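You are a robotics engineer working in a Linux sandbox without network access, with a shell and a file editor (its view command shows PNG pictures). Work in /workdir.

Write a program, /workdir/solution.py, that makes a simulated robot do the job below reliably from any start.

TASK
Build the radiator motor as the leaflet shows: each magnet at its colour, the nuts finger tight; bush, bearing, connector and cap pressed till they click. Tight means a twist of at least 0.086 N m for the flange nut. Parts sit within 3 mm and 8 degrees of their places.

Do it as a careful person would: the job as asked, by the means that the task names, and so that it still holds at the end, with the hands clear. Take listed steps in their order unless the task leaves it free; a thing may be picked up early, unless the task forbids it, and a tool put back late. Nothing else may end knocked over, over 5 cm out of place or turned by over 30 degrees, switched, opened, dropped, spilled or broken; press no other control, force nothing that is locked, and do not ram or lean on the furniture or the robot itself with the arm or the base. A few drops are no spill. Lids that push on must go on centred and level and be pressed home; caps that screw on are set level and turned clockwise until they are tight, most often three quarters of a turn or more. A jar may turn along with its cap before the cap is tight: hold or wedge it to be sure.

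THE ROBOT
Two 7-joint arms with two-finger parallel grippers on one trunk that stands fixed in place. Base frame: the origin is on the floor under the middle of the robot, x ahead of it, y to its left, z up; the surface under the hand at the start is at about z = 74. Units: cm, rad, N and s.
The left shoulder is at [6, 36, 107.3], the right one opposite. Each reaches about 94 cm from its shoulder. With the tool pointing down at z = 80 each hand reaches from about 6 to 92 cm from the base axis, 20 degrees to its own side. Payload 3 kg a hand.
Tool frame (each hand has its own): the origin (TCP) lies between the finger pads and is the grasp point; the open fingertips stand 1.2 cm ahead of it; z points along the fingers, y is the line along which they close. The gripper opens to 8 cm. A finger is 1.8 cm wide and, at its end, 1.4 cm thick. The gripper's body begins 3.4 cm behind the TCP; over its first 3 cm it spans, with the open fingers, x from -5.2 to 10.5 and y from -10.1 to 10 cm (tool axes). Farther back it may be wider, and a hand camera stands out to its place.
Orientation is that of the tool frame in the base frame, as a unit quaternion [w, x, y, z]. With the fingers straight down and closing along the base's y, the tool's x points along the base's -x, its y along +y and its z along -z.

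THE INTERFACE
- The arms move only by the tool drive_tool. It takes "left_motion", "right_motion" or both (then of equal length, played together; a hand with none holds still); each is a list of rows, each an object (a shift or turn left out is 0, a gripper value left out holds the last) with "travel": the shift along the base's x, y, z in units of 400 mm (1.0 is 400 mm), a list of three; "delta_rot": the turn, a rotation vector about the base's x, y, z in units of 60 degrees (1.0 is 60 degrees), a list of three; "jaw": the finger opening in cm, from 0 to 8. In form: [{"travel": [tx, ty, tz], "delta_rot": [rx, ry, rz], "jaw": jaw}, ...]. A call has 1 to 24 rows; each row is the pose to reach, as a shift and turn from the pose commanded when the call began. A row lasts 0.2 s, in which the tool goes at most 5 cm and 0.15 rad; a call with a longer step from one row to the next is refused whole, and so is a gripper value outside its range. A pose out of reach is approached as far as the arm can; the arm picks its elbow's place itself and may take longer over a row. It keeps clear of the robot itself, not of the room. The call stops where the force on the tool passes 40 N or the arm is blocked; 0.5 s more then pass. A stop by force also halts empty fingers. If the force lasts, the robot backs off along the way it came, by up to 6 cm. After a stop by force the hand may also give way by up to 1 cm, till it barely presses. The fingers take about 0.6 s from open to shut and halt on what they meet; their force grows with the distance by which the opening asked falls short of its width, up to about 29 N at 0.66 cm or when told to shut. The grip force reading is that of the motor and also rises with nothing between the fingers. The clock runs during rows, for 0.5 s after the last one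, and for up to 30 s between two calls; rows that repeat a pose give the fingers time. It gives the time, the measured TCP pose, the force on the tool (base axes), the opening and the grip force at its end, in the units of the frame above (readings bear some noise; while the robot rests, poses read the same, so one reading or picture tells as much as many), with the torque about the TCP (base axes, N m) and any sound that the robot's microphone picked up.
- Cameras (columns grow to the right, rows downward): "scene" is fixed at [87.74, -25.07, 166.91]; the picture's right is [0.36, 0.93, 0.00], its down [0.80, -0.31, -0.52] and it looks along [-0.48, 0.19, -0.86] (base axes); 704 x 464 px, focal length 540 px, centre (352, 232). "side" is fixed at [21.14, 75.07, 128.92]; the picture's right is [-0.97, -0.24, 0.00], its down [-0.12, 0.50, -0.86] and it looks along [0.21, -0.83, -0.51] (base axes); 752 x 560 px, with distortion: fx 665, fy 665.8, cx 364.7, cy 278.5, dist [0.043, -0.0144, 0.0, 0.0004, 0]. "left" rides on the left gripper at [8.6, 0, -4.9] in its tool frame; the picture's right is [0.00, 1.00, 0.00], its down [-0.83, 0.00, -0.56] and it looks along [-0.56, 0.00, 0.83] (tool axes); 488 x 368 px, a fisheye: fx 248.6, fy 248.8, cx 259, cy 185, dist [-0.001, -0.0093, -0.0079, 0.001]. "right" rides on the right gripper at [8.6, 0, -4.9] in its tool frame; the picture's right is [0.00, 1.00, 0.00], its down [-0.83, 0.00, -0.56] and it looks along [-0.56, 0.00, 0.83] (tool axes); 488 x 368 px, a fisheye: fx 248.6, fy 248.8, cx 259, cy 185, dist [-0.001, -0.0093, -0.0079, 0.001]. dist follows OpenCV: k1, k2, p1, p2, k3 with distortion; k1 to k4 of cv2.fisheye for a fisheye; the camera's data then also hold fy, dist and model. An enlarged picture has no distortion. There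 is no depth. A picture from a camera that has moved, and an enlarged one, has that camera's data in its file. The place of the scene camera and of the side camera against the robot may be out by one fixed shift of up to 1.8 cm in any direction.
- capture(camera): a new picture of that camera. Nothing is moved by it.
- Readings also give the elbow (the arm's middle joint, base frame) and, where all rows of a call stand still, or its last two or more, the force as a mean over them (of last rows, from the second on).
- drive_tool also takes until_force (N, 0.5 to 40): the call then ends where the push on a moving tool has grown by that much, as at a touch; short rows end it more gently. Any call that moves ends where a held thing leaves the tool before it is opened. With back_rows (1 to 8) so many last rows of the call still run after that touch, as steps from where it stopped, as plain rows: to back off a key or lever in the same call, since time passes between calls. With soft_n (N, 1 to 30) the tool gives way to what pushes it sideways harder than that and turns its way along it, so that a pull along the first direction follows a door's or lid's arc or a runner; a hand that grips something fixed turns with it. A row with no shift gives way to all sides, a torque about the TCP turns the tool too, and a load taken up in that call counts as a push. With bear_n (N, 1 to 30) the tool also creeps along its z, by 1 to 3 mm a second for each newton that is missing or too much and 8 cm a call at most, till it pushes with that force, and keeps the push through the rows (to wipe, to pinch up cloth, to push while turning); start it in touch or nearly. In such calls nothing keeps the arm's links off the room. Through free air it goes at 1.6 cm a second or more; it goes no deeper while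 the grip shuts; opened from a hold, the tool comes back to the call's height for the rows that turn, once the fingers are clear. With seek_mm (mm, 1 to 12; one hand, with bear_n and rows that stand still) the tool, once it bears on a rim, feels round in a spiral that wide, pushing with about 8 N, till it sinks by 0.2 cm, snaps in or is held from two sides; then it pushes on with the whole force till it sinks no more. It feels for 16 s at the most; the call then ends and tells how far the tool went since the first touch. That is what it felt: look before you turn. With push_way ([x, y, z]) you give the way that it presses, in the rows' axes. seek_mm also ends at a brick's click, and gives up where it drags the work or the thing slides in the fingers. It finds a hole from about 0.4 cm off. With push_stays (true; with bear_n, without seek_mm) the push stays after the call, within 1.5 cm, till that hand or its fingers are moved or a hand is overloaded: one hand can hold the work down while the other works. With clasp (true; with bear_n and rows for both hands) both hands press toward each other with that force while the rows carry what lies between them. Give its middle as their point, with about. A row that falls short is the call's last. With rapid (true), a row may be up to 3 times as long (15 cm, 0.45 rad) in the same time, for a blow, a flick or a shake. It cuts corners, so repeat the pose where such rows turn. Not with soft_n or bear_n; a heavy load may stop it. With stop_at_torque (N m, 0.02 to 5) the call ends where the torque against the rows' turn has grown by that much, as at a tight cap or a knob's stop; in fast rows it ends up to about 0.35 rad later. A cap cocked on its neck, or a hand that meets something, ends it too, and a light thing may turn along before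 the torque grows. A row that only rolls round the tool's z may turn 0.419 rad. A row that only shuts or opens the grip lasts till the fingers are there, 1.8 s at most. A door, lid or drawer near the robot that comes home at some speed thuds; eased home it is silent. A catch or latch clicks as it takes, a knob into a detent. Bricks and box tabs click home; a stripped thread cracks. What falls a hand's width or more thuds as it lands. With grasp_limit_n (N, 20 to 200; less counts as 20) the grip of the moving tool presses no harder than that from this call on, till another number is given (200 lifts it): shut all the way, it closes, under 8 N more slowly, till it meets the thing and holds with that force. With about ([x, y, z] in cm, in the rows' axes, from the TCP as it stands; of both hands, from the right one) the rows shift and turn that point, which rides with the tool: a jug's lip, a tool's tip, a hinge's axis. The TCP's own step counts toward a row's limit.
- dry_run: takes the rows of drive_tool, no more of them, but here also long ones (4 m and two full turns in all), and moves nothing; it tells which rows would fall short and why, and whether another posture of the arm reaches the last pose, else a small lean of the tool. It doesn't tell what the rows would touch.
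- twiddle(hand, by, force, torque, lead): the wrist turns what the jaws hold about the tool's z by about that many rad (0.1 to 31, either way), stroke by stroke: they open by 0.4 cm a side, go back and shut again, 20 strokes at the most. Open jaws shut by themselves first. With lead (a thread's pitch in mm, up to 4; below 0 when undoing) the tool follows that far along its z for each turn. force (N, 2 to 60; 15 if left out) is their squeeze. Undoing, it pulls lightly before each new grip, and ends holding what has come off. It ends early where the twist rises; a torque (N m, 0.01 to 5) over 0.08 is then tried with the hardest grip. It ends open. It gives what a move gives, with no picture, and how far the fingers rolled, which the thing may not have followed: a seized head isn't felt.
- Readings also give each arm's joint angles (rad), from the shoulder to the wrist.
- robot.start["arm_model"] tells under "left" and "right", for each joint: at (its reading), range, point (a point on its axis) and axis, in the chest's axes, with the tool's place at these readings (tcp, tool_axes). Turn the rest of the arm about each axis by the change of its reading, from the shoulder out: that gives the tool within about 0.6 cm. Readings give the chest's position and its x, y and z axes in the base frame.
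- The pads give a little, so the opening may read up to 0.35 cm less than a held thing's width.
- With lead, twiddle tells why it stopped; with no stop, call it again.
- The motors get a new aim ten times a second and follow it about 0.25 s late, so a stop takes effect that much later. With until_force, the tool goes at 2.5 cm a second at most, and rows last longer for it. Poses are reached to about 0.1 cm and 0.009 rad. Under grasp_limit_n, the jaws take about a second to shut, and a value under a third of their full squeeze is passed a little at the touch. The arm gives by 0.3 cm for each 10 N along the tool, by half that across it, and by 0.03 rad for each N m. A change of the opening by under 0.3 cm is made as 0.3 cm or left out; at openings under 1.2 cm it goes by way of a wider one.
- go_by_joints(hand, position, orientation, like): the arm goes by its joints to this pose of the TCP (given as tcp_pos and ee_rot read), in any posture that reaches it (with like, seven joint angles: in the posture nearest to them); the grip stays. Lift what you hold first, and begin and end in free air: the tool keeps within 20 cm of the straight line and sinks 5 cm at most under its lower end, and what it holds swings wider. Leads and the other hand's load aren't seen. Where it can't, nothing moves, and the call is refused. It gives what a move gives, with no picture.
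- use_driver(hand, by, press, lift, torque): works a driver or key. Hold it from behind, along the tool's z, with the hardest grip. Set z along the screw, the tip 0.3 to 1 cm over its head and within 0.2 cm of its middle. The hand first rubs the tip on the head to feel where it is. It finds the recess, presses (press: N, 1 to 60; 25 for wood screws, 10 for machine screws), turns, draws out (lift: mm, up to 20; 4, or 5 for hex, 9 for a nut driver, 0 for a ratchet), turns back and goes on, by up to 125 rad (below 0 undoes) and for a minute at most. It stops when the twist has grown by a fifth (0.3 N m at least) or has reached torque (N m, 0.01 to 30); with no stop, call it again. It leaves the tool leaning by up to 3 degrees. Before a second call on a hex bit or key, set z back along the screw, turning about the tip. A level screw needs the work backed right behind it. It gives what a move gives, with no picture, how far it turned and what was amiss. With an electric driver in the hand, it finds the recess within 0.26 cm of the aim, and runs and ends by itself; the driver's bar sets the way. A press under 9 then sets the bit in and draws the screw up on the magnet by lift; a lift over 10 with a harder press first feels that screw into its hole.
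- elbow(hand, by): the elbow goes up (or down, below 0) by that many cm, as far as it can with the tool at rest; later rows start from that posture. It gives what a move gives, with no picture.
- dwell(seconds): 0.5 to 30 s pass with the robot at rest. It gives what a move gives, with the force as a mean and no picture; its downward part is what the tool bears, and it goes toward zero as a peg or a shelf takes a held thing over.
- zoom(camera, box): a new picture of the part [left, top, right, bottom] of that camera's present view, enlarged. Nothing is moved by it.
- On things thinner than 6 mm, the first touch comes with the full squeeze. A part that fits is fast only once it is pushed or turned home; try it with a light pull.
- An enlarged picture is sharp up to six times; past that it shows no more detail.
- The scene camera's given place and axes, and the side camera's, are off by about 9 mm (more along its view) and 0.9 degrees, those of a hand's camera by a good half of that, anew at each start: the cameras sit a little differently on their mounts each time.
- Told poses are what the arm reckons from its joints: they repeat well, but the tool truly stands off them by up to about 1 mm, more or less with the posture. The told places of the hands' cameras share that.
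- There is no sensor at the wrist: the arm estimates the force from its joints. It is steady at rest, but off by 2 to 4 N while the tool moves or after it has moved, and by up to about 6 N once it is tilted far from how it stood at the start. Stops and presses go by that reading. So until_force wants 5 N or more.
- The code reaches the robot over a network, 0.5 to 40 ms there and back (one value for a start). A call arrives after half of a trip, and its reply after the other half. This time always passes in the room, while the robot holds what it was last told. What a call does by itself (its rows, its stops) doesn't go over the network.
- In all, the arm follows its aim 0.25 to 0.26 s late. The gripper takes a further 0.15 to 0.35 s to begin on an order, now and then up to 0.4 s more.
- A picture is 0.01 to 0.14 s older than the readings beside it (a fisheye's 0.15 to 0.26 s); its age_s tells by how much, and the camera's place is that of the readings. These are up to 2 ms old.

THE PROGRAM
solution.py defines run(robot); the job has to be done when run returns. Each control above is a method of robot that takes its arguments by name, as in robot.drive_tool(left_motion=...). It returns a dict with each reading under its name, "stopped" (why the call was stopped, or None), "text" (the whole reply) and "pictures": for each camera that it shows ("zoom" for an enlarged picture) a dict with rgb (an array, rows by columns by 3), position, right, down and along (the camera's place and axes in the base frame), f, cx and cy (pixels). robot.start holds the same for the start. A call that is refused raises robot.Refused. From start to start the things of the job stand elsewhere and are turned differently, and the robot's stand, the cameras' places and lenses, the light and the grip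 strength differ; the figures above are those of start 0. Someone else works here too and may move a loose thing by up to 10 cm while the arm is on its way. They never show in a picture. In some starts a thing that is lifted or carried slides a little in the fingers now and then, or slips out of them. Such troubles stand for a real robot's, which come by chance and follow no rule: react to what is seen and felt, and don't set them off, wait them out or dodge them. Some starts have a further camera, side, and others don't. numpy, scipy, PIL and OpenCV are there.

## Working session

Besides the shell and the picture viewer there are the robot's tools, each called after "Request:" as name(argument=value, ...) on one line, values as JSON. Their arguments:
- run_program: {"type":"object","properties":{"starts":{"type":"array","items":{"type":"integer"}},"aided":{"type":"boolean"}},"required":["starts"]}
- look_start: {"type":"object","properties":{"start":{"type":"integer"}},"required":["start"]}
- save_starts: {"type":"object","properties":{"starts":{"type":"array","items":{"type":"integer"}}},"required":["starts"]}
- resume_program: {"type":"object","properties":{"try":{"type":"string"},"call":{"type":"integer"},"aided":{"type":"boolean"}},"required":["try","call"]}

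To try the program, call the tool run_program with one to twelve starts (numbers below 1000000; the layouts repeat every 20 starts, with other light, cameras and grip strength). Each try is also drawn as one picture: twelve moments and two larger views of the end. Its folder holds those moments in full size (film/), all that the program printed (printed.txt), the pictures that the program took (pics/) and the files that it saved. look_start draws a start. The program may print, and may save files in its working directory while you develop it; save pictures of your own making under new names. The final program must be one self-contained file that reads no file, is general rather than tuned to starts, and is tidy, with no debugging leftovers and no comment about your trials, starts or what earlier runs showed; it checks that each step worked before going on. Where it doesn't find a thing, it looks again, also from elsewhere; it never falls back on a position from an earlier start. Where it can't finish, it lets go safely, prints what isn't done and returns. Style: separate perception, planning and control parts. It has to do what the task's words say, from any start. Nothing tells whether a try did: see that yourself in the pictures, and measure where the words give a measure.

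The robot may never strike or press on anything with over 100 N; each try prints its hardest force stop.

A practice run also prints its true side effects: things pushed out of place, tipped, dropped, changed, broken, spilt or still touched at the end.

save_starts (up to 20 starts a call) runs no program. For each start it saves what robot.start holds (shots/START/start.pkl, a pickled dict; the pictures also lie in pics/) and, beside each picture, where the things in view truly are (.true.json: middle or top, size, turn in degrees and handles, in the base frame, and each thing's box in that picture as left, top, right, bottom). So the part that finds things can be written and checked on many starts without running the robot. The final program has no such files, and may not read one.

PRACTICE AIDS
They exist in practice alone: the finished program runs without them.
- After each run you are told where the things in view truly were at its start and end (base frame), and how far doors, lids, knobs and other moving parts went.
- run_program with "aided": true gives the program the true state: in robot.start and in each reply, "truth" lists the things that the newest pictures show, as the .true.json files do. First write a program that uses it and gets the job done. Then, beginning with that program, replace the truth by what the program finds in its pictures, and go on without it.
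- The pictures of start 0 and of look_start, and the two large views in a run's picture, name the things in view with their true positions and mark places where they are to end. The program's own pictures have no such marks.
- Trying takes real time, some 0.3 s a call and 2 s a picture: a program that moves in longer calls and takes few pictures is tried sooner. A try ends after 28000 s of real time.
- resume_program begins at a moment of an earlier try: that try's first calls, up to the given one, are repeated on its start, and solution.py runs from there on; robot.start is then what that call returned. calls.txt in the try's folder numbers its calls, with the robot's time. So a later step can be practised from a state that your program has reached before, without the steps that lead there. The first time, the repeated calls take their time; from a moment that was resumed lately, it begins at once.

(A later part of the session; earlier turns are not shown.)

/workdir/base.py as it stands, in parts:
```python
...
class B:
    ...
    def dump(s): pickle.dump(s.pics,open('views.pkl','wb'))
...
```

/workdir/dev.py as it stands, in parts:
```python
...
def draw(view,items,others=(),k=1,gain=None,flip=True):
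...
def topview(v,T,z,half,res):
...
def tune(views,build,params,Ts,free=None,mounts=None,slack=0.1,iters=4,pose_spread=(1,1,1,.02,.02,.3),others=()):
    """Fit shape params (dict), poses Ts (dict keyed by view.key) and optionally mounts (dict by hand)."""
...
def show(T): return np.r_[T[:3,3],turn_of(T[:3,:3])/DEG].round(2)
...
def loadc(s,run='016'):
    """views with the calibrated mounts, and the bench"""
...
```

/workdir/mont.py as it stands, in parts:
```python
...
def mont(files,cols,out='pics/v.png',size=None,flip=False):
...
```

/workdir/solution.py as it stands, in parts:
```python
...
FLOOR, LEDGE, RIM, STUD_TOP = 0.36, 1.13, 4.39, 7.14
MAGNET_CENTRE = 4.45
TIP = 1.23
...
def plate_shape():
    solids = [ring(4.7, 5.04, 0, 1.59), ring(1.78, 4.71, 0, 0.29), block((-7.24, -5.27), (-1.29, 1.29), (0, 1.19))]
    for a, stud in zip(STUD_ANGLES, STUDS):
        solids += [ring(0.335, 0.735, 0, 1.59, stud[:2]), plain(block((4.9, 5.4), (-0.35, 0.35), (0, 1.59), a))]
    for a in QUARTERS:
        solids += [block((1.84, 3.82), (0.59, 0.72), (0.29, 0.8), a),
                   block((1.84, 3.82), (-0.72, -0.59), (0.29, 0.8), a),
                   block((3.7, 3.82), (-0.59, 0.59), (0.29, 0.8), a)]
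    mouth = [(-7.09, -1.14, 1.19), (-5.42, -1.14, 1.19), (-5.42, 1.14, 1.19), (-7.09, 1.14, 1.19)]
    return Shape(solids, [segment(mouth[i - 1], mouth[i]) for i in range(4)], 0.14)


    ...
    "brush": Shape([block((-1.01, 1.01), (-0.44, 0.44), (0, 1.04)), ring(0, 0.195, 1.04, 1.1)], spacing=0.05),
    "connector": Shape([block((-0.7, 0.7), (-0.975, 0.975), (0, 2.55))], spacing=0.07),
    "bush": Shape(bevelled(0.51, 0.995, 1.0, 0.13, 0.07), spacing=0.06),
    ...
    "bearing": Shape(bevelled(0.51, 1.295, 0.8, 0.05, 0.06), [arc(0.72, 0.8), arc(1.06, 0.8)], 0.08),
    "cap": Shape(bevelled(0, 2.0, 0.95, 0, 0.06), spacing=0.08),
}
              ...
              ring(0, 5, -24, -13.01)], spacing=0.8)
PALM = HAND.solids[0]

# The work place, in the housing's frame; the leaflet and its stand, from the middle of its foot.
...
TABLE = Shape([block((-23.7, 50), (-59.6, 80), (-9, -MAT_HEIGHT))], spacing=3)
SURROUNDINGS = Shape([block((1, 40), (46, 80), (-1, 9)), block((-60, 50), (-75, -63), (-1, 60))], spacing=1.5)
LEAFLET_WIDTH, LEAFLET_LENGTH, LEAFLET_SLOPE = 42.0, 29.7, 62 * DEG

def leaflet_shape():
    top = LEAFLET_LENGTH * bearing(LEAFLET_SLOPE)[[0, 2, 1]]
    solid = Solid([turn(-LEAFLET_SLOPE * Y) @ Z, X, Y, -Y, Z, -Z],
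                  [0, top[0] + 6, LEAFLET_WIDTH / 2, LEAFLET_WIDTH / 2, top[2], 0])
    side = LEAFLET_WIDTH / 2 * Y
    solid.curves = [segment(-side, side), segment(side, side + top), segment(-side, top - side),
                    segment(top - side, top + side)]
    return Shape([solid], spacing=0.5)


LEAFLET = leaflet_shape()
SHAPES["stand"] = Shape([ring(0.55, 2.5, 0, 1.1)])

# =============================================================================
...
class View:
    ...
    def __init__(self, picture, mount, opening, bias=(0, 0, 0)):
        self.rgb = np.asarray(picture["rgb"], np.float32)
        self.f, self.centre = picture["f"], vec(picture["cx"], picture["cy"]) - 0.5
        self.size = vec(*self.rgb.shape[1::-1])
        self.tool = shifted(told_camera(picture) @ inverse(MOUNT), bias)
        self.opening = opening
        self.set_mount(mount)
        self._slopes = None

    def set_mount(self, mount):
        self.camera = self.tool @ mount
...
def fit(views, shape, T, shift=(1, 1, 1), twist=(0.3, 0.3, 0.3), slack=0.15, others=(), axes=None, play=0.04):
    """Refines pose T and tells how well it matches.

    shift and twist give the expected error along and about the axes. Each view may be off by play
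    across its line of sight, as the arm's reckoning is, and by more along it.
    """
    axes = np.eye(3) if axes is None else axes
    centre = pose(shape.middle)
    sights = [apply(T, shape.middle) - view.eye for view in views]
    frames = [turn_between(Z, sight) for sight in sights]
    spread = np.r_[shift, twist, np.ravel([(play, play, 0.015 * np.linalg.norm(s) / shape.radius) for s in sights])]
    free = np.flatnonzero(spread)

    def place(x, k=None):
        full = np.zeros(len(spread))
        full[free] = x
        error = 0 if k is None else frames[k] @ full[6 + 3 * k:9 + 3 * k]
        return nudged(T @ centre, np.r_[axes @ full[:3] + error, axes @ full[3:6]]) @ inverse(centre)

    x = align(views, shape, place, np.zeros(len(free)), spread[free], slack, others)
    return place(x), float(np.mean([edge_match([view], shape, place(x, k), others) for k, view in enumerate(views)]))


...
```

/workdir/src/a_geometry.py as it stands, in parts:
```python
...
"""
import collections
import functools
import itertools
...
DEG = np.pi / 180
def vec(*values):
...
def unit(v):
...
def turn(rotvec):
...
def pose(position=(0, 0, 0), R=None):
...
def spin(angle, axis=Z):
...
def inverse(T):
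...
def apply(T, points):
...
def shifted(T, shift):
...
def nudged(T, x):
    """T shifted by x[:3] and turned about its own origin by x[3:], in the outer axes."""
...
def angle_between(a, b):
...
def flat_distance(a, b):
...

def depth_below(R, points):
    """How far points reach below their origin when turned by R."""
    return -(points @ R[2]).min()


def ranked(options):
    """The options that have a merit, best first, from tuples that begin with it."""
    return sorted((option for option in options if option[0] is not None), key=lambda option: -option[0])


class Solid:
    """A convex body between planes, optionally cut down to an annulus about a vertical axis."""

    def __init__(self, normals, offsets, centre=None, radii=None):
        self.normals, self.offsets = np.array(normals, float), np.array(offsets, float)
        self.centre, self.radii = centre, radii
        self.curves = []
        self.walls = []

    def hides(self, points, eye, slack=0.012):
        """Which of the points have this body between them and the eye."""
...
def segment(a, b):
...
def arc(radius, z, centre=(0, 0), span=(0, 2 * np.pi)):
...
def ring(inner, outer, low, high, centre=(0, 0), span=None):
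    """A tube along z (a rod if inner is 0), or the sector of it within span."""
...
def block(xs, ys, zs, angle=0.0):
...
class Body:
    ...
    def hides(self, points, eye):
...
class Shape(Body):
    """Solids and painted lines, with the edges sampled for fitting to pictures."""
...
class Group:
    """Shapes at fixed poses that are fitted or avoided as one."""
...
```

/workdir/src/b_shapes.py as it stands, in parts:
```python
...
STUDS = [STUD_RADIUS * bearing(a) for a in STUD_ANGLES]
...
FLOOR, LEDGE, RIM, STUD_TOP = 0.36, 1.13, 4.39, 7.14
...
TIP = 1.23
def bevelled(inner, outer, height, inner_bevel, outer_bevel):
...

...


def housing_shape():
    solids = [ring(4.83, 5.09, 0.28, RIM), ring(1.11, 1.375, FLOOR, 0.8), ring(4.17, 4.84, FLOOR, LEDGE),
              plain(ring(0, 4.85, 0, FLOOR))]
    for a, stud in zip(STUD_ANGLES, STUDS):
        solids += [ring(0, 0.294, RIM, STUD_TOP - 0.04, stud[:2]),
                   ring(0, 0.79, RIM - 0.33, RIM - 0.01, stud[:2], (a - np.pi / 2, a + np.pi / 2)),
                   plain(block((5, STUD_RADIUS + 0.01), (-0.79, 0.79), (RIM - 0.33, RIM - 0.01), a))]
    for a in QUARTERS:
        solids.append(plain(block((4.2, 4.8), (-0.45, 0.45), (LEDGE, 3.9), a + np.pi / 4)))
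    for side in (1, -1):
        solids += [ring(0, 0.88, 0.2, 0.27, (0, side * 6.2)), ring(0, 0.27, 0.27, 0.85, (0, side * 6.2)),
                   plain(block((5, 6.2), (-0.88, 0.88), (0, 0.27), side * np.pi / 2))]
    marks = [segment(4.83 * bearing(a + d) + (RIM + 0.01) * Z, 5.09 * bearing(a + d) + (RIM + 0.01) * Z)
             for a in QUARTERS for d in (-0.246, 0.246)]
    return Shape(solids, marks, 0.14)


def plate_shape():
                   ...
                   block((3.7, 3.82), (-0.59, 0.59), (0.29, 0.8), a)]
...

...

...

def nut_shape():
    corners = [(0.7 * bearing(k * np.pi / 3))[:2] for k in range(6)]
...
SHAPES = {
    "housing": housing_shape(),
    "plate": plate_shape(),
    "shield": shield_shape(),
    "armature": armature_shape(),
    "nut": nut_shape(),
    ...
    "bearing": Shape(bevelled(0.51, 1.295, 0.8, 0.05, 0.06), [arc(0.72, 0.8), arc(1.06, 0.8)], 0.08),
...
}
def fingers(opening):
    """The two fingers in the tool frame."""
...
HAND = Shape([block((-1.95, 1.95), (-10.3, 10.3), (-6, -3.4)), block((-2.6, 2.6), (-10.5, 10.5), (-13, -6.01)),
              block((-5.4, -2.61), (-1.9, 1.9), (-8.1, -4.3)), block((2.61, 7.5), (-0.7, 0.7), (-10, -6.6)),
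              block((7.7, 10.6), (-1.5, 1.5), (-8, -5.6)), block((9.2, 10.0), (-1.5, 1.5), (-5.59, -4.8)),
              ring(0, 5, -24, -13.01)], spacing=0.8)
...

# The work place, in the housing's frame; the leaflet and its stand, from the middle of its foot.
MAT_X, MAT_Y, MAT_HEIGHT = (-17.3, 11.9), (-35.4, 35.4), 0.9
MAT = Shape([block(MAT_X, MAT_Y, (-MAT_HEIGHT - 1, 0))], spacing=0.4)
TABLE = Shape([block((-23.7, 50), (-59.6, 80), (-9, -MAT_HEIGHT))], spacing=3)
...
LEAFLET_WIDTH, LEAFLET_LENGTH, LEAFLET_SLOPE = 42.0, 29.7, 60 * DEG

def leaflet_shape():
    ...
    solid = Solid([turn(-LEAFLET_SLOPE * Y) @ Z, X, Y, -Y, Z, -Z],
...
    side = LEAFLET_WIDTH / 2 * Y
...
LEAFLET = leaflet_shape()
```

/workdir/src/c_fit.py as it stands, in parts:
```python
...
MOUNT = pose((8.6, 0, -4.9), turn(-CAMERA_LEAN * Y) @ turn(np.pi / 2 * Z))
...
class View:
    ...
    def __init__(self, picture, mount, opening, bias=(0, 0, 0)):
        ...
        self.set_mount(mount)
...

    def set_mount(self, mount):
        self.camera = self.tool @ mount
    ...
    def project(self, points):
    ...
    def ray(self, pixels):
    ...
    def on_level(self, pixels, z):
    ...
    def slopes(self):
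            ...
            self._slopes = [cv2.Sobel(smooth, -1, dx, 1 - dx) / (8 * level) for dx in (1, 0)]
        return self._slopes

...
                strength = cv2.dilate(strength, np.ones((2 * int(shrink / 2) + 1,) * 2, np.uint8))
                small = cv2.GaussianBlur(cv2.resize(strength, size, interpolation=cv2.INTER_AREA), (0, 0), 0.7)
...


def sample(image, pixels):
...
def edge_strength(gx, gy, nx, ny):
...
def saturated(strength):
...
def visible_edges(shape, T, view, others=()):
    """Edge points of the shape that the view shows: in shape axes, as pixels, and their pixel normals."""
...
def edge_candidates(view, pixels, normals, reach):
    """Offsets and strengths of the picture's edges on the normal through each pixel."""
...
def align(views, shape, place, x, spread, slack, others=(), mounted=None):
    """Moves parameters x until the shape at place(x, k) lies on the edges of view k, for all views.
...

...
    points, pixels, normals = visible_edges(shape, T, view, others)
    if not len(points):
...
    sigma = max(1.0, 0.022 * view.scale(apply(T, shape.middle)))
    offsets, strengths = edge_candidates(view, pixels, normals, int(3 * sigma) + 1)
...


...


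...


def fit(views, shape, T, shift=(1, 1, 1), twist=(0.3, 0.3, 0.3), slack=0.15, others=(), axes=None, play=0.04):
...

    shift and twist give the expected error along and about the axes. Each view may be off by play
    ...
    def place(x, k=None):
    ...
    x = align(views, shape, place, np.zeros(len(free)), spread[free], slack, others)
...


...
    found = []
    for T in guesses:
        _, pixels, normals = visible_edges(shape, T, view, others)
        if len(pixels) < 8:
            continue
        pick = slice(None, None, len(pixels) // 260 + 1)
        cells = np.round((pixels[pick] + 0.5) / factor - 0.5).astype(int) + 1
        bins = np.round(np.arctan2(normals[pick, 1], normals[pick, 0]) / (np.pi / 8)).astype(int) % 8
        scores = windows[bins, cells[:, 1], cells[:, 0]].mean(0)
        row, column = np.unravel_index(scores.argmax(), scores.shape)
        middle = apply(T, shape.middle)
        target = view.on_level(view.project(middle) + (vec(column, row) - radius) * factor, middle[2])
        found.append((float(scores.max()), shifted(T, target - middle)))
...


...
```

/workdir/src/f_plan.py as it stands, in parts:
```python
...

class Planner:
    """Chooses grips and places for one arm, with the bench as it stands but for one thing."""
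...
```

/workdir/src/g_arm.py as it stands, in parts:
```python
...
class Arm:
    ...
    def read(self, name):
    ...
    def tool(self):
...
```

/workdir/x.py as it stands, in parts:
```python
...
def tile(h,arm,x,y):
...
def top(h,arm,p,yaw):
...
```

```bash
cd /workdir && python3 - <<'E'
s=open('src/b_shapes.py').read()
s=s.replace('''def nut_shape():''','''def outline(half_x, half_y, z, centre=0.0):
    corners = [(centre + i * half_x, j * half_y, z) for i, j in ((-1, -1), (1, -1), (1, 1), (-1, 1))]
    return [segment(corners[k - 1], corners[k]) for k in range(4)]


def connector_shape():
    blades = [segment((-0.3, y, 2.6), (0.3, y, 2.6)) for y in ()]
    return Shape([block((-0.69, 0.69), (-0.985, 0.985), (0, 2.6))],
                 outline(0.69, 0.985, 2.0) + outline(0.495, 0.75, 2.6), 0.07)


def nut_shape():''').replace('''    blades = [segment((-0.3, y, 2.6), (0.3, y, 2.6)) for y in ()]\n''','')
s=s.replace('''    mouth = [(-7.09, -1.14, 1.19), (-5.42, -1.14, 1.19), (-5.42, 1.14, 1.19), (-7.09, 1.14, 1.19)]
    return Shape(solids, [segment(mouth[i - 1], mouth[i]) for i in range(4)], 0.14)''','''    return Shape(solids, outline(0.835, 1.14, 1.19, SOCKET), 0.14)''')
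s=s.replace('MAGNET_CENTRE = 4.45','MAGNET_CENTRE, BRUSH_CENTRE, SOCKET = 4.45, 2.55, -6.255')
# move outline above plate_shape
i=s.index('def outline('); j=s.index('def connector_shape'); o=s[i:j]; s=s[:i]+s[j:]
s=s.replace('def housing_shape',o+'def housing_shape')
s=s.replace('''Shape([block((-0.7, 0.7), (-0.975, 0.975), (0, 2.55))], spacing=0.07)''','connector_shape()')
s=s.replace('''    "cap": Shape(bevelled(0, 2.0, 0.95, 0, 0.06), spacing=0.08),''','''    "cap": Shape(bevelled(0, 2.0, 1.0, 0, 0.11), [arc(1.62, 0)], 0.08),
    "stand": Shape([ring(0.65, 2.4, 0, 1.1)]),''')
s=s.replace('''SHAPES["stand"] = Shape([ring(0.55, 2.5, 0, 1.1)])\n''','')
s=s.replace('''PALM = HAND.solids[0]
''','''PALM = Shape(HAND.solids[:1], spacing=0.8)
# The right wrist, from its centre: x towards the tool's axis, y towards the other arm, z against the tool's z.
WRIST = {sign: Shape([block((-6, 13.5), (-6, 6), (-5.5, 8.5)),
                      block((-6, 5.5), sorted((sign * -6.01, sign * -13)), (-5.5, 8.5))], spacing=1.2)
         for sign in (1, -1)}
''').replace("# The right wrist, from its centre: x towards the tool's axis, y towards the other arm, z against the tool's z.","# The left (1) and right (-1) wrist, from their centres: x towards the tool's axis, z against the tool's z.")
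s=s.replace('''SURROUNDINGS = Shape([block((1, 40), (46, 80), (-1, 9)), block((-60, 50), (-75, -63), (-1, 60))], spacing=1.5)''','''CLOTH = Shape([block((1, 34), (46, 76), (-1, 9))], spacing=1.5)
WALL = Shape([block((-60, 50), (-75, -62), (-1, 60))], spacing=10)''')
s=s.replace('42.0, 29.7, 62 * DEG','42.0, 29.7, 60 * DEG')
s=s.replace('[0, top[0] + 6, LEAFLET_WIDTH / 2, LEAFLET_WIDTH / 2, top[2], 0])','[0, 18, LEAFLET_WIDTH / 2, LEAFLET_WIDTH / 2, top[2], 0.5])')
open('src/b_shapes.py','w').write(s)

s=open('src/c_fit.py').read()
i=s.index('def edge_match'); j=s.index('def fit(')
s=s[:i]+'''def edge_hits(view, shape, T, others=()):
    """How well the view confirms each of the shape's visible edge points, from 0 to 1."""
    points, pixels, normals = visible_edges(shape, T, view, others)
    if not len(points):
        return np.zeros(0)
    sigma = max(1.0, 0.022 * view.scale(apply(T, shape.middle)))
    offsets, strengths = edge_candidates(view, pixels, normals, int(3 * sigma) + 1)
    return (strengths * np.exp(-0.5 * (offsets / sigma) ** 2)).max(1)


def edge_match(hits):
    return float(hits.sum() / (len(hits) + 5))


'''+s[j:]
s=s.replace('''    """Refines pose T and tells how well it matches.
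''','''    """Refines pose T; returns it with the share of edges that match and their weight of evidence.
''')
s=s.replace('''    return place(x), float(np.mean([edge_match([view], shape, place(x, k), others) for k, view in enumerate(views)]))''','''    hits = [edge_hits(view, shape, place(x, k), others) for k, view in enumerate(views)]
    return Fit(place(x), np.mean([edge_match(h) for h in hits]), sum((h - 0.3).sum() for h in hits))''')
s=s.replace('''def fit(views''','''Fit = collections.namedtuple("Fit", "pose match evidence")


def fit(views''')
i=s.index('def search(')
s=s[:i]+'''def search(view, shape, guesses, reach, others=(), grain=0.05):
    """Slides each guessed pose level by up to reach; returns (score, pose) pairs, best first."""
    scale = view.scale(apply(guesses[0], shape.middle))
    shrink = max(1.0, round(2 * grain * scale) / 2)
    maps = view.edge_maps(shrink)
    factor = view.size / maps.shape[:0:-1]
    radius = int(reach * scale / shrink) + 1
    maps = np.pad(maps, [(0, 0)] + [(radius + 1, radius + 1)] * 2)
    windows = np.lib.stride_tricks.sliding_window_view(maps, (2 * radius + 1,) * 2, (1, 2))
    found = []
    for T in guesses:
        _, pixels, normals = visible_edges(shape, T, view, others)
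        if len(pixels) < 8:
            continue
        pick = slice(None, None, len(pixels) // 260 + 1)
        cells = np.round((pixels[pick] + 0.5) / factor - 0.5).astype(int) + 1
        bins = np.round(np.arctan2(normals[pick, 1], normals[pick, 0]) / (np.pi / 8)).astype(int) % 8
        scores = windows[bins, cells[:, 1], cells[:, 0]].mean(0)
        row, column = np.unravel_index(scores.argmax(), scores.shape)
        middle = apply(T, shape.middle)
        target = view.on_level(view.project(middle) + (vec(column, row) - radius) * factor, middle[2])
        found.append((float(scores.max()), shifted(T, target - middle)))
    return ranked(found)


def best_fit(views, shape, guesses, reach, others=(), grain=0.05, tries=3, **options):
    """The best of the fits that start from the most promising guesses."""
    starts = [T for _, T in search(views[0], shape, guesses, reach, others, grain)[:tries]] or guesses[:1]
    return max((fit(views, shape, T, others=others, **options) for T in starts), key=lambda found: found.match)
'''
s=s.replace('''        self._slopes = None

''','''        self._slopes, self._maps = None, {}

''',1)
s=s.replace('''        return self._slopes

''','''        return self._slopes

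    def edge_maps(self, shrink):
        """How much of an edge there is in each of eight directions, in a picture so many times smaller."""
        if shrink not in self._maps:
            size, maps = tuple(int(round(s / shrink)) for s in self.size), []
            for a in np.arange(8, dtype=np.float32) * np.float32(np.pi / 8):
                strength = saturated(edge_strength(*self.slopes, np.cos(a), np.sin(a))[1])
                strength = cv2.dilate(strength, np.ones((2 * int(shrink / 2) + 1,) * 2, np.uint8))
                small = cv2.GaussianBlur(cv2.resize(strength, size, interpolation=cv2.INTER_AREA), (0, 0), 0.7)
                maps.append(small - 0.7 * cv2.blur(small, (13, 13)))
            self._maps[shrink] = np.stack(maps)
        return self._maps[shrink]

''',1)
open('src/c_fit.py','w').write(s)

s=open('src/a_geometry.py').read()
s=s.replace('import functools','import collections\nimport functools')
s=s.replace('''class Solid:''','''def depth_below(R, points):
    """How far points reach below their origin when turned by R."""
    return -(points @ R[2]).min()


def ranked(options):
    """The options that have a merit, best first, from tuples that begin with it."""
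    return sorted((option for option in options if option[0] is not None), key=lambda option: -option[0])


class Solid:''')
open('src/a_geometry.py','w').write(s)
s=open('src/e_plan.py').read()
i=s.index('def ranked('); j=s.index('class Planner'); s=s[:i]+s[j:]
open('src/e_plan.py','w').write(s)
E
git init -q 2>/dev/null; mv src/d_find.py src/d_old.txt; rm src/d_know.py; cat > src/d_know.py <<'E'


# =============================================================================
# Perception: what is known about the bench
# =============================================================================

class Thing:
    """A part as it was last seen, with the pictures that showed it."""

    def __init__(self, name, T, score=0.0, views=()):
        self.name, self.pose, self.score, self.views = name, T, score, list(views)
        self.kind = name.split()[-1]
        self.shape = SHAPES[self.kind]

    @property
    def middle(self):
        return apply(self.pose, self.shape.middle)

    @property
    def tilt(self):
        return angle_between(self.pose[:3, 2], Z)


class Bench:
    """The housing, the parts built into it (in its frame), the leaflet and the things that lie about."""

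    def __init__(self, housing, leaflet):
        self.housing, self.leaflet = housing, leaflet
        self.built = [Thing("housing", pose())]
        self.loose = []

    def motor(self):
        return Group((thing.shape, thing.pose) for thing in self.built)

    def local(self, points):
        return apply(inverse(self.housing), points)

    def mat_depth(self, points):
        """How far points lie inside the mat's outline; negative outside."""
        x, y, _ = np.moveaxis(self.local(points), -1, 0)
        return np.min([x - MAT_X[0], MAT_X[1] - x, y - MAT_Y[0], MAT_Y[1] - y], axis=0)

    def level(self, points):
        """The height of the mat or the table under points."""
        return self.housing[2, 3] - MAT_HEIGHT * (self.mat_depth(points) < 0)

    def ground(self):
        return [(TABLE, self.housing), (MAT, self.housing)]

    def fixtures(self):
        """What stays where it is, as (shape, pose) pairs."""
        return ([(thing.shape, self.housing @ thing.pose) for thing in self.built]
                + [(LEAFLET, self.leaflet), (CLOTH, self.housing), (WALL, self.housing)])

    def bodies(self, without=None):
        """Everything that stands on the table or beside it, as (shape, pose) pairs."""
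        return self.fixtures() + [(thing.shape, thing.pose) for thing in self.loose if thing is not without]
E
cat > t1.py <<'E'
from dev import *
for s in (21,25):
  V,H=loadc(s); v=V[13]
  im=topview(v,H@pose((-15.5,0,0)),0,8,.02); cv2.imwrite(f'pics/l{s}.png',im[250:550])
mont(['pics/l21.png','pics/l25.png'],1)
E
cp src/d_old.txt src/e_find.py; git mv -k src/e_plan.py src/f_plan.py 2>/dev/null || true; [ -f src/e_plan.py ] && mv src/e_plan.py src/f_plan.py; python3 t1.py
```

```text
(no output)
```

View /workdir/pics/v.png

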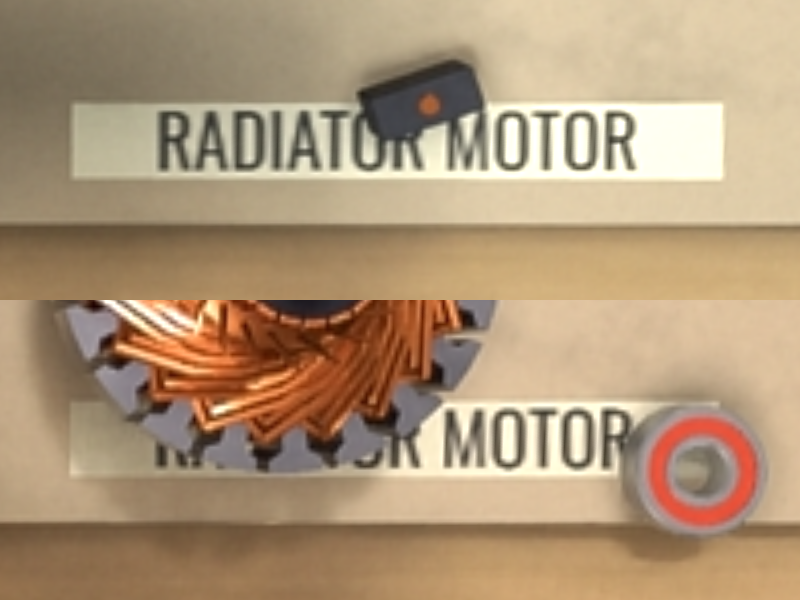

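```bash
cd /workdir && cat > t1.py <<'E'
from dev import *
def f(x0,x1,y0,y1): return Shape([block((x0,x1),(y0,y1),(-.9,0))],spacing=.3)
def g(x0,y0): return Shape([block((x0,50),(y0,80),(-90,-.9))],spacing=.5)
for s in (20,21,23,25,26,29):
  V,H=loadc(s); vs=V[10:18]
  for v in vs: v.key=0
  print(s,tune(vs,f,dict(x0=-17.1,x1=11.9,y0=-35.4,y1=35.4),{0:H},pose_spread=(.001,.001,.001,1e-5,1e-5,1e-5),slack=.3,iters=5),tune(vs,g,dict(x0=-23.7,y0=-59.6),{0:H},pose_spread=(.001,.001,.001,1e-5,1e-5,1e-5),slack=.4,iters=5),show(H))
E
python3 t1.py
```

```text
20 {'x0': -16.958, 'x1': 11.97, 'y0': -35.425, 'y1': 35.487} {'x0': -23.426, 'y0': -59.887} [51.98 -2.   74.8   0.    0.    0.05]
21 {'x0': -16.95, 'x1': 11.937, 'y0': -35.404, 'y1': 35.481} {'x0': -23.419, 'y0': -59.85} [47.1  -2.04 75.07  0.    0.    0.  ]
23 {'x0': -16.967, 'x1': 11.968, 'y0': -35.695, 'y1': 35.8} {'x0': -23.445, 'y0': -59.854} [47.22  2.98 74.93  0.    0.   -0.09]
25 {'x0': -17.004, 'x1': 11.939, 'y0': -35.477, 'y1': 35.465} {'x0': -23.473, 'y0': -59.923} [52.14 -1.95 74.98  0.    0.    0.2 ]
26 {'x0': -16.983, 'x1': 11.949, 'y0': -35.44, 'y1': 35.437} {'x0': -23.467, 'y0': -59.6} [ 52.04 -11.99  74.98   0.     0.    -0.13]
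29 {'x0': -16.998, 'x1': 11.965, 'y0': -35.361, 'y1': 35.397} {'x0': -23.457, 'y0': -59.849} [52.14 -2.07 74.95  0.    0.    0.03]
```

```bash
cd /workdir && sed -i 's/MAT_X, MAT_Y, MAT_HEIGHT = (-17.3, 11.9), (-35.4, 35.4), 0.9/MAT_X, MAT_Y, MAT_HEIGHT = (-17.0, 12.0), (-35.5, 35.5), 0.9\nTABLE_FRONT, TABLE_RIGHT = -23.5, -60.0/; s/block((-23.7, 50), (-59.6, 80)/block((TABLE_FRONT, 50), (TABLE_RIGHT, 80)/' src/b_shapes.py && rm src/d_old.txt && python3 - <<'E'
s=open('src/c_fit.py').read()
s=s.replace('''def search(view, shape, guesses, reach, others=(), grain=0.05):''','''def search(view, shape, guesses, reach, others=(), grain=0.05):''')
open('src/c_fit.py','w').write(s)
E
cat > src/e_find.py <<'E'


# =============================================================================
# Perception: the housing, the cameras' mounts and the leaflet
# =============================================================================

def pixel_grid(view, step):
    columns, rows = (np.arange(0, size - step + 1, step) + (step - 1) / 2 for size in view.size)
    return np.stack(np.meshgrid(columns, rows), -1)


def find_housing(view, level):
    """The housing's rough pose in an overview: the dark round thing whose edges fit best."""
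    shape, grey = SHAPES["housing"], cv2.resize(view.rgb.mean(2), None, fx=0.5, fy=0.5, interpolation=cv2.INTER_AREA)
    places = view.on_level(pixel_grid(view, 2), level + 2)
    size = int(4 * view.scale(places[len(places) // 2, len(places) // 2]))
    darkness = 1 - cv2.blur(grey, (size, size)) / cv2.blur(grey, (int(2.5 * size),) * 2)
    darkness[(np.abs(places[..., 0] - 50) > 14) | (np.abs(places[..., 1]) > 22)] = 0
    fits = []
    for _, cell in peaks(darkness, size, 0.1)[:3]:
        guesses = [pose((*places[cell][:2], level), turn(a * DEG * Z)) for a in range(-12, 13, 3)]
        fits.append(best_fit([view], shape, guesses, 2.5, grain=0.1, shift=(1, 1, 0), twist=(0, 0, 0.05), slack=0.25))
    return max(fits, key=lambda found: found.match).pose if fits else None


def peaks(values, spacing, least):
    """(value, cell) of the local maxima above least, highest first."""
    cells = np.argwhere((values == ndimage.maximum_filter(values, max(int(spacing), 3))) & (values > least))
    return ranked((values[tuple(cell)], tuple(cell)) for cell in cells)


def calibrate(views, rough):
    """The camera's true mount, the housing's pose and the worst match, from views of it from several sides."""
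    shape = SHAPES["housing"]
    marks = np.array([p + z * Z for p in STUDS for z in (0, STUD_TOP)])
    seen = []
    for view in views:
        sight = unit(rough[:3, 3] - view.eye)
        guesses = [shifted(rough @ spin(a * DEG), d * sight) for a in (-2.5, 0, 2.5) for d in np.arange(-2.8, 2.9, 0.7)]
        found = best_fit([view], shape, guesses, 2.5, twist=(0.02, 0.02, 0.05), slack=0.25)
        if found.match > 0.45:
            seen.append((view, view.project(apply(found.pose, marks))))
    spread = np.r_[1, 1, 1, 0.02, 0.02, 0.02, 3, 3, 3, 0.003, 0.003, 0.1]

    def mounted(x):
        return nudged(MOUNT, x[:6])

    def place(x, k=None):
        return nudged(rough, x[6:12] if k is None else x[6:12] + x[12 + 6 * k:18 + 6 * k])

    def misfit(x):
        gaps = [view.pixels(apply(inverse(view.tool @ mounted(x)) @ place(x), marks)) - pixels
                for view, pixels in seen]
        return np.r_[np.ravel(gaps), x / spread]

    x = least_squares(misfit, np.zeros(12), loss="soft_l1", x_scale=spread).x
    play = np.tile([0.04] * 3 + [0.0012] * 3, len(views))
    x = align(views, shape, place, np.r_[x, 0 * play], np.r_[spread, play], 0.1, mounted=mounted)
    for view in views:
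        view.set_mount(mounted(x))
    return mounted(x), place(x), min(edge_match(edge_hits(view, shape, place(x, k))) for k, view in enumerate(views))


def find_leaflet(views, housing):
    guesses = [housing @ pose((17, 0, -MAT_HEIGHT / 2), turn(a * DEG * Z)) for a in np.arange(-15, 16, 1.5)]
    return best_fit(views, LEAFLET, guesses, 7, grain=0.2, tries=5, shift=(1, 1, 0), twist=(0, 0, 0.05), slack=0.5,
                    play=0.1)


# =============================================================================
# Perception: loose parts
# =============================================================================

# A tint is (log of red over blue, log of green over their mean); light and shade change it little.
MAT_TINT, TABLE_TINT, TINT_NOISE = vec(0.26, 0.042), vec(0.465, 0.062), vec(0.04, 0.013)


def blurred(image, sigma):
    """A wide Gaussian blur, done on a smaller copy."""
    factor = min(1.0, 2 / sigma)
    small = cv2.resize(image, None, fx=factor, fy=factor, interpolation=cv2.INTER_AREA)
    return cv2.resize(cv2.GaussianBlur(small, (0, 0), sigma * factor), image.shape[1::-1])


def disc(radius):
    return cv2.getStructuringElement(cv2.MORPH_ELLIPSE, (2 * int(round(radius)) + 1,) * 2)


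def grown(mask, radius):
    """The mask made wider by so many cells, or narrower if that is negative."""
    return (cv2.dilate if radius > 0 else cv2.erode)(mask.astype(np.uint8), disc(abs(radius))) > 0


class Scan:
    """A view, at half its resolution, split into bare ground and what stands out from it."""

    def __init__(self, view, bench):
        self.view, self.bench = view, bench
        self.rays = view.ray(pixel_grid(view, 2))
        drop = np.minimum(self.rays[..., 2:], -0.05)
        top, self.places = (view.eye + self.rays * (bench.housing[2, 3] - d - view.eye[2]) / drop for d in (0, MAT_HEIGHT))
        self.scale = view.scale(top[len(top) // 2, len(top) // 2]) / 2
        x, y, _ = np.moveaxis(bench.local(self.places), -1, 0)
        self.open = (x > TABLE_FRONT + 0.3) & (x < 45) & (y > TABLE_RIGHT + 0.6) & (y < 70) & (self.rays[..., 2] < -0.3)
        self.hide(bench.fixtures()[:-1] + [(fingers(view.opening), view.tool), (PALM, view.tool)], 0.35)
        small = cv2.resize(view.rgb, self.open.shape[::-1], interpolation=cv2.INTER_AREA)
        red, green, blue = np.moveaxis(np.log(cv2.GaussianBlur(small, (0, 0), max(0.6, 0.03 * self.scale)) + 8), -1, 0)
        self.tint = np.stack([red - blue, green - (red + blue) / 2], -1)
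        self.light = (red + green + blue) / 3
        self.oddness = self.balance(np.maximum(bench.mat_depth(top), bench.mat_depth(self.places)))
        self.odd = grown(grown(self.open & (self.oddness > 3), -0.09 * self.scale), 0.09 * self.scale)

    def balance(self, mat_depth):
        """Takes the colour and strength of the light out; returns how unlike the ground each cell is."""
        step = TABLE_TINT - MAT_TINT
        for sigma, tolerance in ((50, 3), (50, 2), (4, 2), (2.5, 1.5), (0, 0)):
            share = np.clip((self.tint - MAT_TINT)[..., 0] / step[0], mat_depth < -0.3, mat_depth < 0.4)
            rest = self.tint - MAT_TINT - share[..., None] * step
            oddness = np.linalg.norm(rest / TINT_NOISE, axis=-1)
            if sigma:
                weight = self.open * np.exp(-0.5 * (oddness / tolerance) ** 2)
                sums = np.dstack([weight, weight[..., None] * rest, weight * self.light]).astype(np.float32)
                sums = blurred(sums, min(sigma * self.scale, 200))
                self.tint = self.tint - sums[..., 1:3] / (sums[..., :1] + 0.02)
                self.light = self.light - sums[..., 3] / (sums[..., 0] + (1e-9 if sigma > 9 else 0.02))
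        return oddness

    def silhouette(self, shape, T):
        mask = np.zeros(self.rays.shape[:2], bool)
        middle = apply(T, shape.middle) - self.view.eye
        distance = np.linalg.norm(middle)
        near = self.rays @ middle > np.sqrt(max(distance ** 2 - shape.radius ** 2, 0))
        if near.any():
            back = inverse(T)
            far = self.view.eye + (distance + shape.radius) * self.rays[near]
            mask[near] = shape.hides(apply(back, far), apply(back, self.view.eye))
        return mask

    def hide(self, bodies, margin):
        for shape, T in bodies:
            self.open &= ~grown(self.silhouette(shape, T), margin * self.scale)
E
cat > t1.py <<'E'
from dev import *
ims=[]
for s,i in ((21,14),(21,13),(22,17),(23,10),(25,14),(28,14),(26,12),(24,11),(21,18),(21,34),(21,37),(21,27)):
    V,H=loadc(s); v=V[i]; lf=find_leaflet([V[0],V[5]],H); b=Bench(H,lf.pose)
    t=time.time(); sc=Scan(v,b); print(s,show(inverse(H)@lf.pose),round(lf.match,2),round(time.time()-t,2))
    o=np.dstack([sc.odd*255,np.clip(sc.oddness*60,0,255),~sc.open*128]).astype(np.uint8)[::-1,::-1]
    ims.append([draw(v,[]),cv2.resize(o,(488,488))])
mont([r[k] for j in (0,6) for k in range(2) for r in ims[j:j+6]],6,size=300)
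E
python3 t1.py
```

```text
21 [14.17 -1.44 -0.45  0.    0.    1.46] 0.94 0.09
21 [14.17 -1.44 -0.45  0.    0.    1.46] 0.94 0.1
22 [18.76 -1.49 -0.45  0.    0.    0.52] 0.92 0.05
23 [14.13 -2.55 -0.45  0.    0.    0.85] 0.94 0.05
25 [19.11 -1.12 -0.45  0.    0.   -5.75] 0.93 0.07
28 [18.6  -3.87 -0.45  0.    0.    7.07] 0.9 0.06
26 [17.64 -0.45 -0.45  0.    0.    5.57] 0.91 0.07
24 [16.37  2.87 -0.45  0.    0.   -6.54] 0.92 0.06
21 [14.17 -1.44 -0.45  0.    0.    1.46] 0.94 0.05
21 [14.17 -1.44 -0.45  0.    0.    1.46] 0.94 0.03
21 [14.17 -1.44 -0.45  0.    0.    1.46] 0.94 0.08
21 [14.17 -1.44 -0.45  0.    0.    1.46] 0.94 0.06
```

View /workdir/pics/v.png

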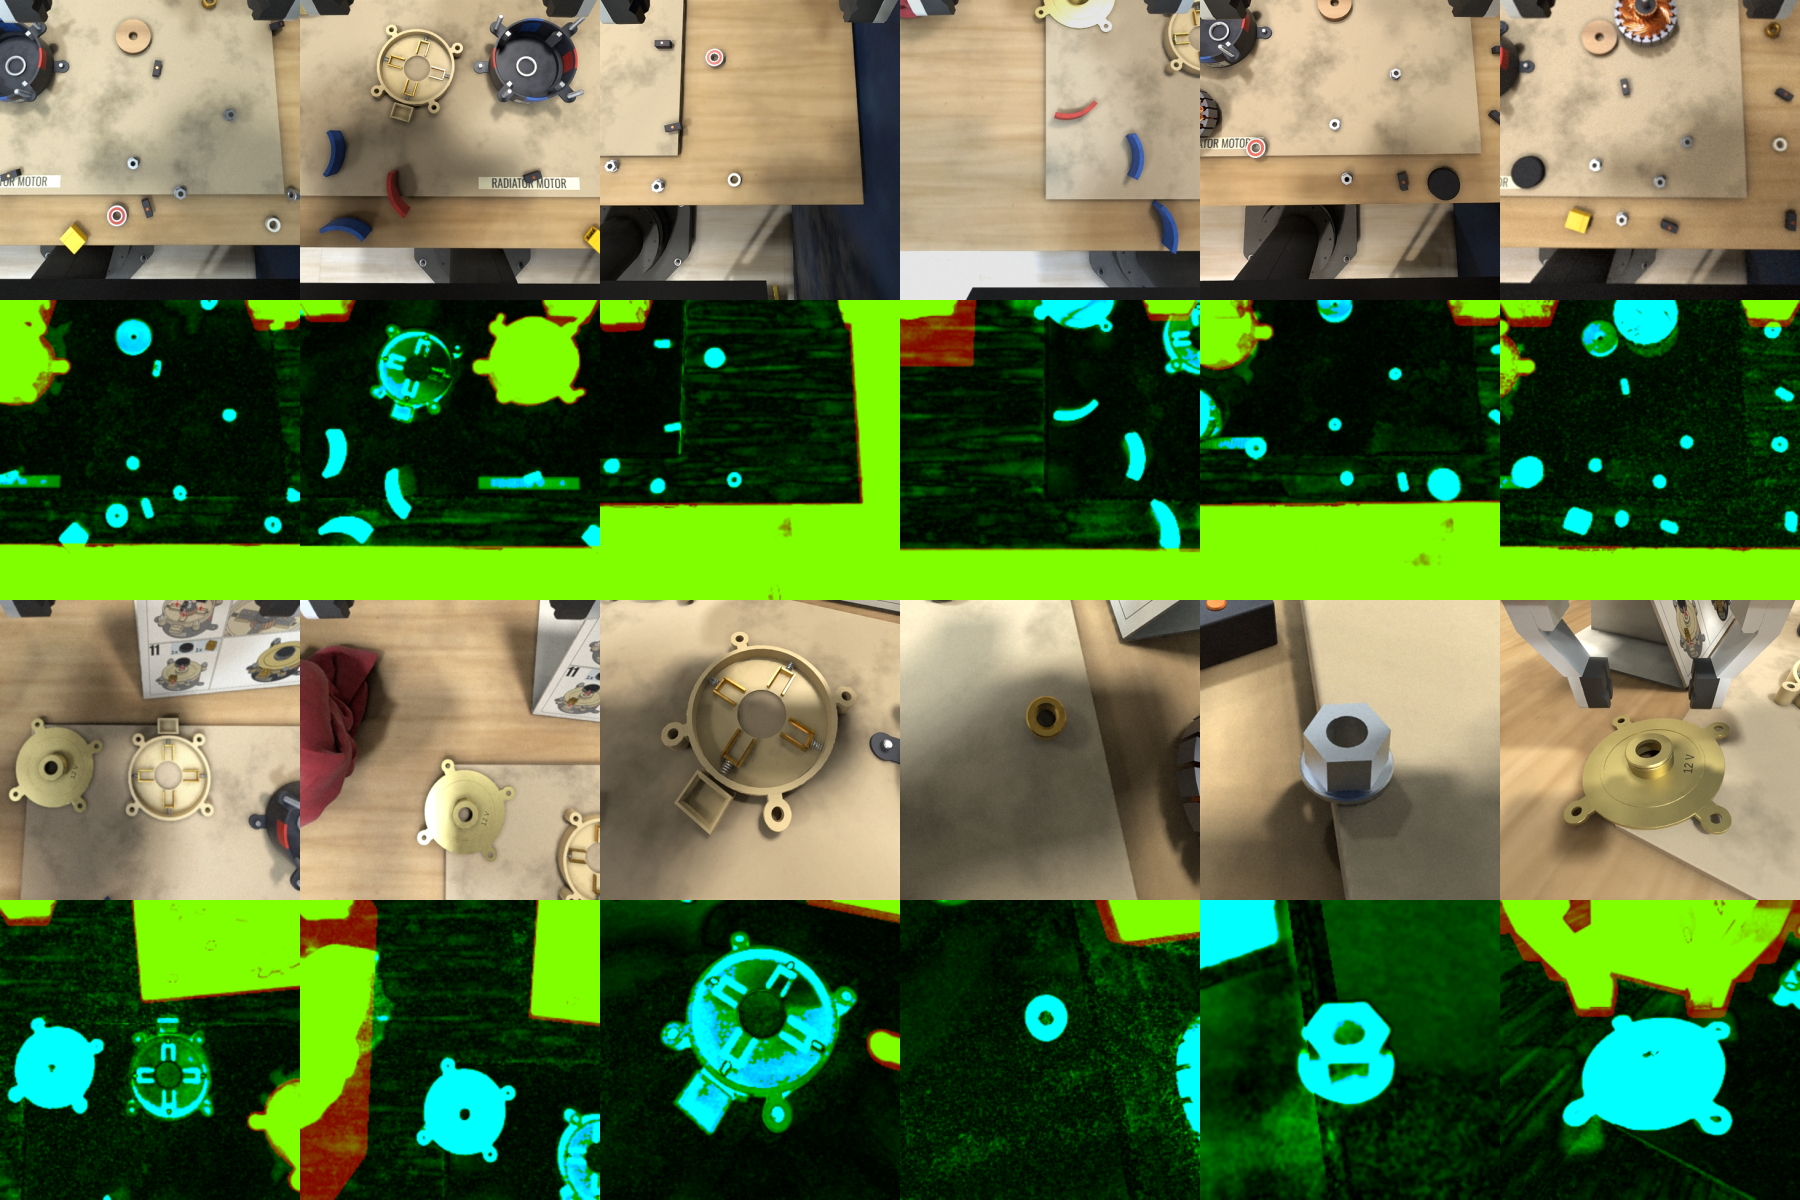

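```bash
cd /workdir && cat >> src/e_find.py <<'E'


ON_SIDE, ON_END, OVER = turn(np.pi / 2 * X), turn(np.pi / 2 * Y), turn(np.pi * X)
LEVEL = np.eye(3)
# The ways in which a part can rest: its attitude, the turn after which it looks the same, and the step to try.
RESTS = {
    "bush": [(LEVEL, 1, 1), (ON_SIDE, 180, 15)],
    "spacer": [(LEVEL, 1, 1), (ON_SIDE, 180, 15)],
    "bearing": [(LEVEL, 1, 1), (ON_SIDE, 180, 15)],
    "stand": [(LEVEL, 1, 1)],
    "cap": [(LEVEL, 1, 1), (OVER, 1, 1), (ON_SIDE, 360, 15)],
    "nut": [(LEVEL, 60, 15), (OVER, 60, 15), (turn(100 * DEG * X), 360, 15)],
    "brush": [(LEVEL, 180, 12), (OVER, 180, 12), (ON_SIDE, 360, 12), (ON_END, 360, 15)],
    "connector": [(ON_END, 360, 12), (ON_SIDE, 360, 12), (LEVEL, 180, 12), (OVER, 180, 12)],
    "magnet": [(LEVEL, 360, 8), (ON_END, 180, 9), (ON_END.T, 180, 9)],
    "armature": [(LEVEL, 1, 1), (turn(22 * DEG * X), 360, 20)],
    "plate": [(LEVEL, 360, 5)],
    "shield": [(LEVEL, 360, 4)],
}


def landed(shape, T, bench, eye):
    """T moved along the line of sight until the shape rests on the mat or the table."""
    for _ in range(2):
        points = apply(T, shape.points)
        sight = apply(T, shape.middle) - eye
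        on_mat = bench.mat_depth(points) > 0.08
        T = shifted(T, sight / sight[2] * (bench.housing[2, 3] - MAT_HEIGHT * ~on_mat - points[:, 2]).max())
    return T


def resting_poses(kind, spot, bench, eye):
    """Lists of poses at a spot, one list for each way of resting, with how far their tilt is in doubt."""
    shape = SHAPES[kind]
    depth = bench.mat_depth(spot)
    outward = -unit([bench.mat_depth(spot + e) - bench.mat_depth(spot - e) for e in (0.1 * X, 0.1 * Y, 0 * Z)])
    on_edge = -shape.radius - 0.4 < depth < 0.9
    slopes = [(0,)] + ([(4, 8) if shape.radius > 4 else (13, 26, 39, 50)] if on_edge else [])
    for (R, period, step), tilts in itertools.product(RESTS[kind], slopes):
        attitudes = [turn(tilt * DEG * np.cross(Z, outward)) @ turn(a * DEG * Z) @ R
                     for tilt in tilts for a in range(0, period, step)]
        poses = [landed(shape, pose(spot - A @ shape.middle, A), bench, eye) for A in attitudes]
        yield poses, 0.15 if tilts[0] else 0.06 if np.abs(R[2]).max() < 0.999 or R is not LEVEL else 0.0


def locate(views, kind, spot, reach, bench, others=()):
    """The fit of a part near a spot that the views give most evidence for; the first view leads the search."""
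    shape, view = SHAPES[kind], views[0]
    grain = max(0.05, 0.015 * shape.radius)
    starts = ranked((score, T, doubt) for poses, doubt in resting_poses(kind, spot, bench, view.eye)
                    for score, T in search(view, shape, poses, reach, others, grain)[:2])
    fits = []
    for score, T, doubt in starts[:8]:
        if score > 0.6 * starts[0][0]:
            found = fit(views, shape, landed(shape, T, bench, view.eye), (1, 1, 0.05 + doubt), (doubt, doubt, 0.3),
                        3 * grain, others)
            fits.append((found.evidence * (1 - 0.5 * doubt), found))
    return ranked(fits)[0][1] if fits else None
E
cat > t1.py <<'E'
from dev import *
K={'magnet':'magnet','armature':'armature','plate':'plate','brush':'brush','spacer':'spacer','shield':'shield','bush':'bush','bearing':'bearing','nut':'nut'}
def kind_of(n): return K[n.split()[-1]]
if __name__=='__main__':
  out=[]
  for s in map(int,sys.argv[1:]):
    V,H=loadc(s); b=Bench(H,find_leaflet([V[0],V[5]],H).pose)
    for i,v in enumerate(V):
        if v.tag!='run': continue
        t=min(v.truth,key=lambda t:flat_distance(t['centre'],v.point)); k=kind_of(t['name'])
        near=v.tool[2,3]<86.2
        t0=time.time(); f=locate([v,V[i-1]] if near and np.allclose(V[i-1].point,v.point) else [v],k,vec(*t['centre'])+vec(.3,-.3,0),1.5 if k not in('plate','shield') else 2.5,b); dt=time.time()-t0
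        if f is None: print(s,i,k,'none'); continue
        th=Thing(k,f.pose); sc=Scan(v,b); m=grown(sc.silhouette(th.shape,f.pose),-1.5)&sc.open
        out.append((s,i,t['name'],near,f,sc.tint[m],sc.light[m],sc.oddness[m]))
        e=th.middle-t['centre']; tilt=th.tilt/DEG
        if f.match<.5 or abs(min(tilt,180-tilt)-min(t['tilt'],180-t['tilt']))>4 or (k!='plate' and np.abs(e).max()>.35): print(s,i,k,near,round(f.match,2),e.round(2),round(tilt),t['tilt'],round(dt,2))
  pickle.dump([o[:4]+(tuple(o[4]),)+o[5:] for o in out],open(f'cache/st{sys.argv[1]}.pkl','wb'))
E
export OMP_NUM_THREADS=1; time (python3 t1.py 20 21 22 23 > /tmp/a & python3 t1.py 24 25 26 28 29 > /tmp/b; wait); cat /tmp/a /tmp/b
```

```text
20 32 brush False 0.8 [-0.    0.04 -0.05] 79 0 0.2
20 44 armature False 0.65 [-0.07  0.1   0.74] 0 0 0.43
20 45 armature True 0.6 [-0.05  0.06  0.56] 0 0 0.49
21 32 armature False 0.37 [0.34 0.39 0.69] 26 0 0.23
21 33 armature True 0.27 [-0.68 -0.33  0.78] 23 0 0.22
21 38 brush False 0.69 [ 0.02 -0.01  0.19] 80 0 0.2
21 40 brush False 0.63 [-0.06  0.08  1.29] 132 0 0.53
22 34 brush False 0.68 [0.06 0.03 0.67] 78 0 0.58
22 40 brush False 0.82 [0.13 0.24 0.11] 79 0 0.18
22 46 brush False 0.8 [0.13 0.19 0.16] 175 0 0.22
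22 48 armature False 0.62 [0.15 0.06 0.48] 0 0 0.43
22 49 armature True 0.61 [0.14 0.08 0.59] 0 0 0.47
23 41 brush False 0.79 [ 0.26  0.03 -0.  ] 82 0 0.18
23 43 armature False 0.3 [ 0.92 -0.46  0.88] 26 0 0.25
23 44 armature True 0.33 [-0.57 -0.03  0.57] 25 0 0.22
24 29 armature False 0.27 [ 0.42 -0.41  0.7 ] 22 0 0.24
24 30 armature True 0.24 [ 0.34 -0.4   0.71] 21 0 0.23
25 18 armature False 0.41 [-0.55 -0.09  0.54] 25 0 0.24
25 19 armature True 0.24 [-0.63  0.18  0.56] 26 0 0.21
25 34 brush False 0.77 [0.15 0.15 0.07] 173 0 0.21
26 38 brush False 0.78 [-0.07  0.05  0.31] 173 0 0.21
26 44 armature False 0.25 [ 0.38 -0.32 -0.65] 0 0 0.25
26 45 armature True 0.26 [-0.69  0.33  0.61] 23 0 0.23
28 33 armature False 0.37 [-0.42 -0.41  0.52] 26 0 0.23
28 34 armature True 0.27 [-0.23 -0.45  0.41] 25 0 0.22
29 30 armature False 0.29 [ 0.83 -0.29  0.98] 22 0 0.23
29 31 armature True 0.25 [-0.72 -0.2   0.79] 24 0 0.22
29 32 brush False 0.8 [ 0.14 -0.09  0.1 ] 80 0 0.19
real	0m51.879s
user	1m36.016s
sys	0m1.155s
```

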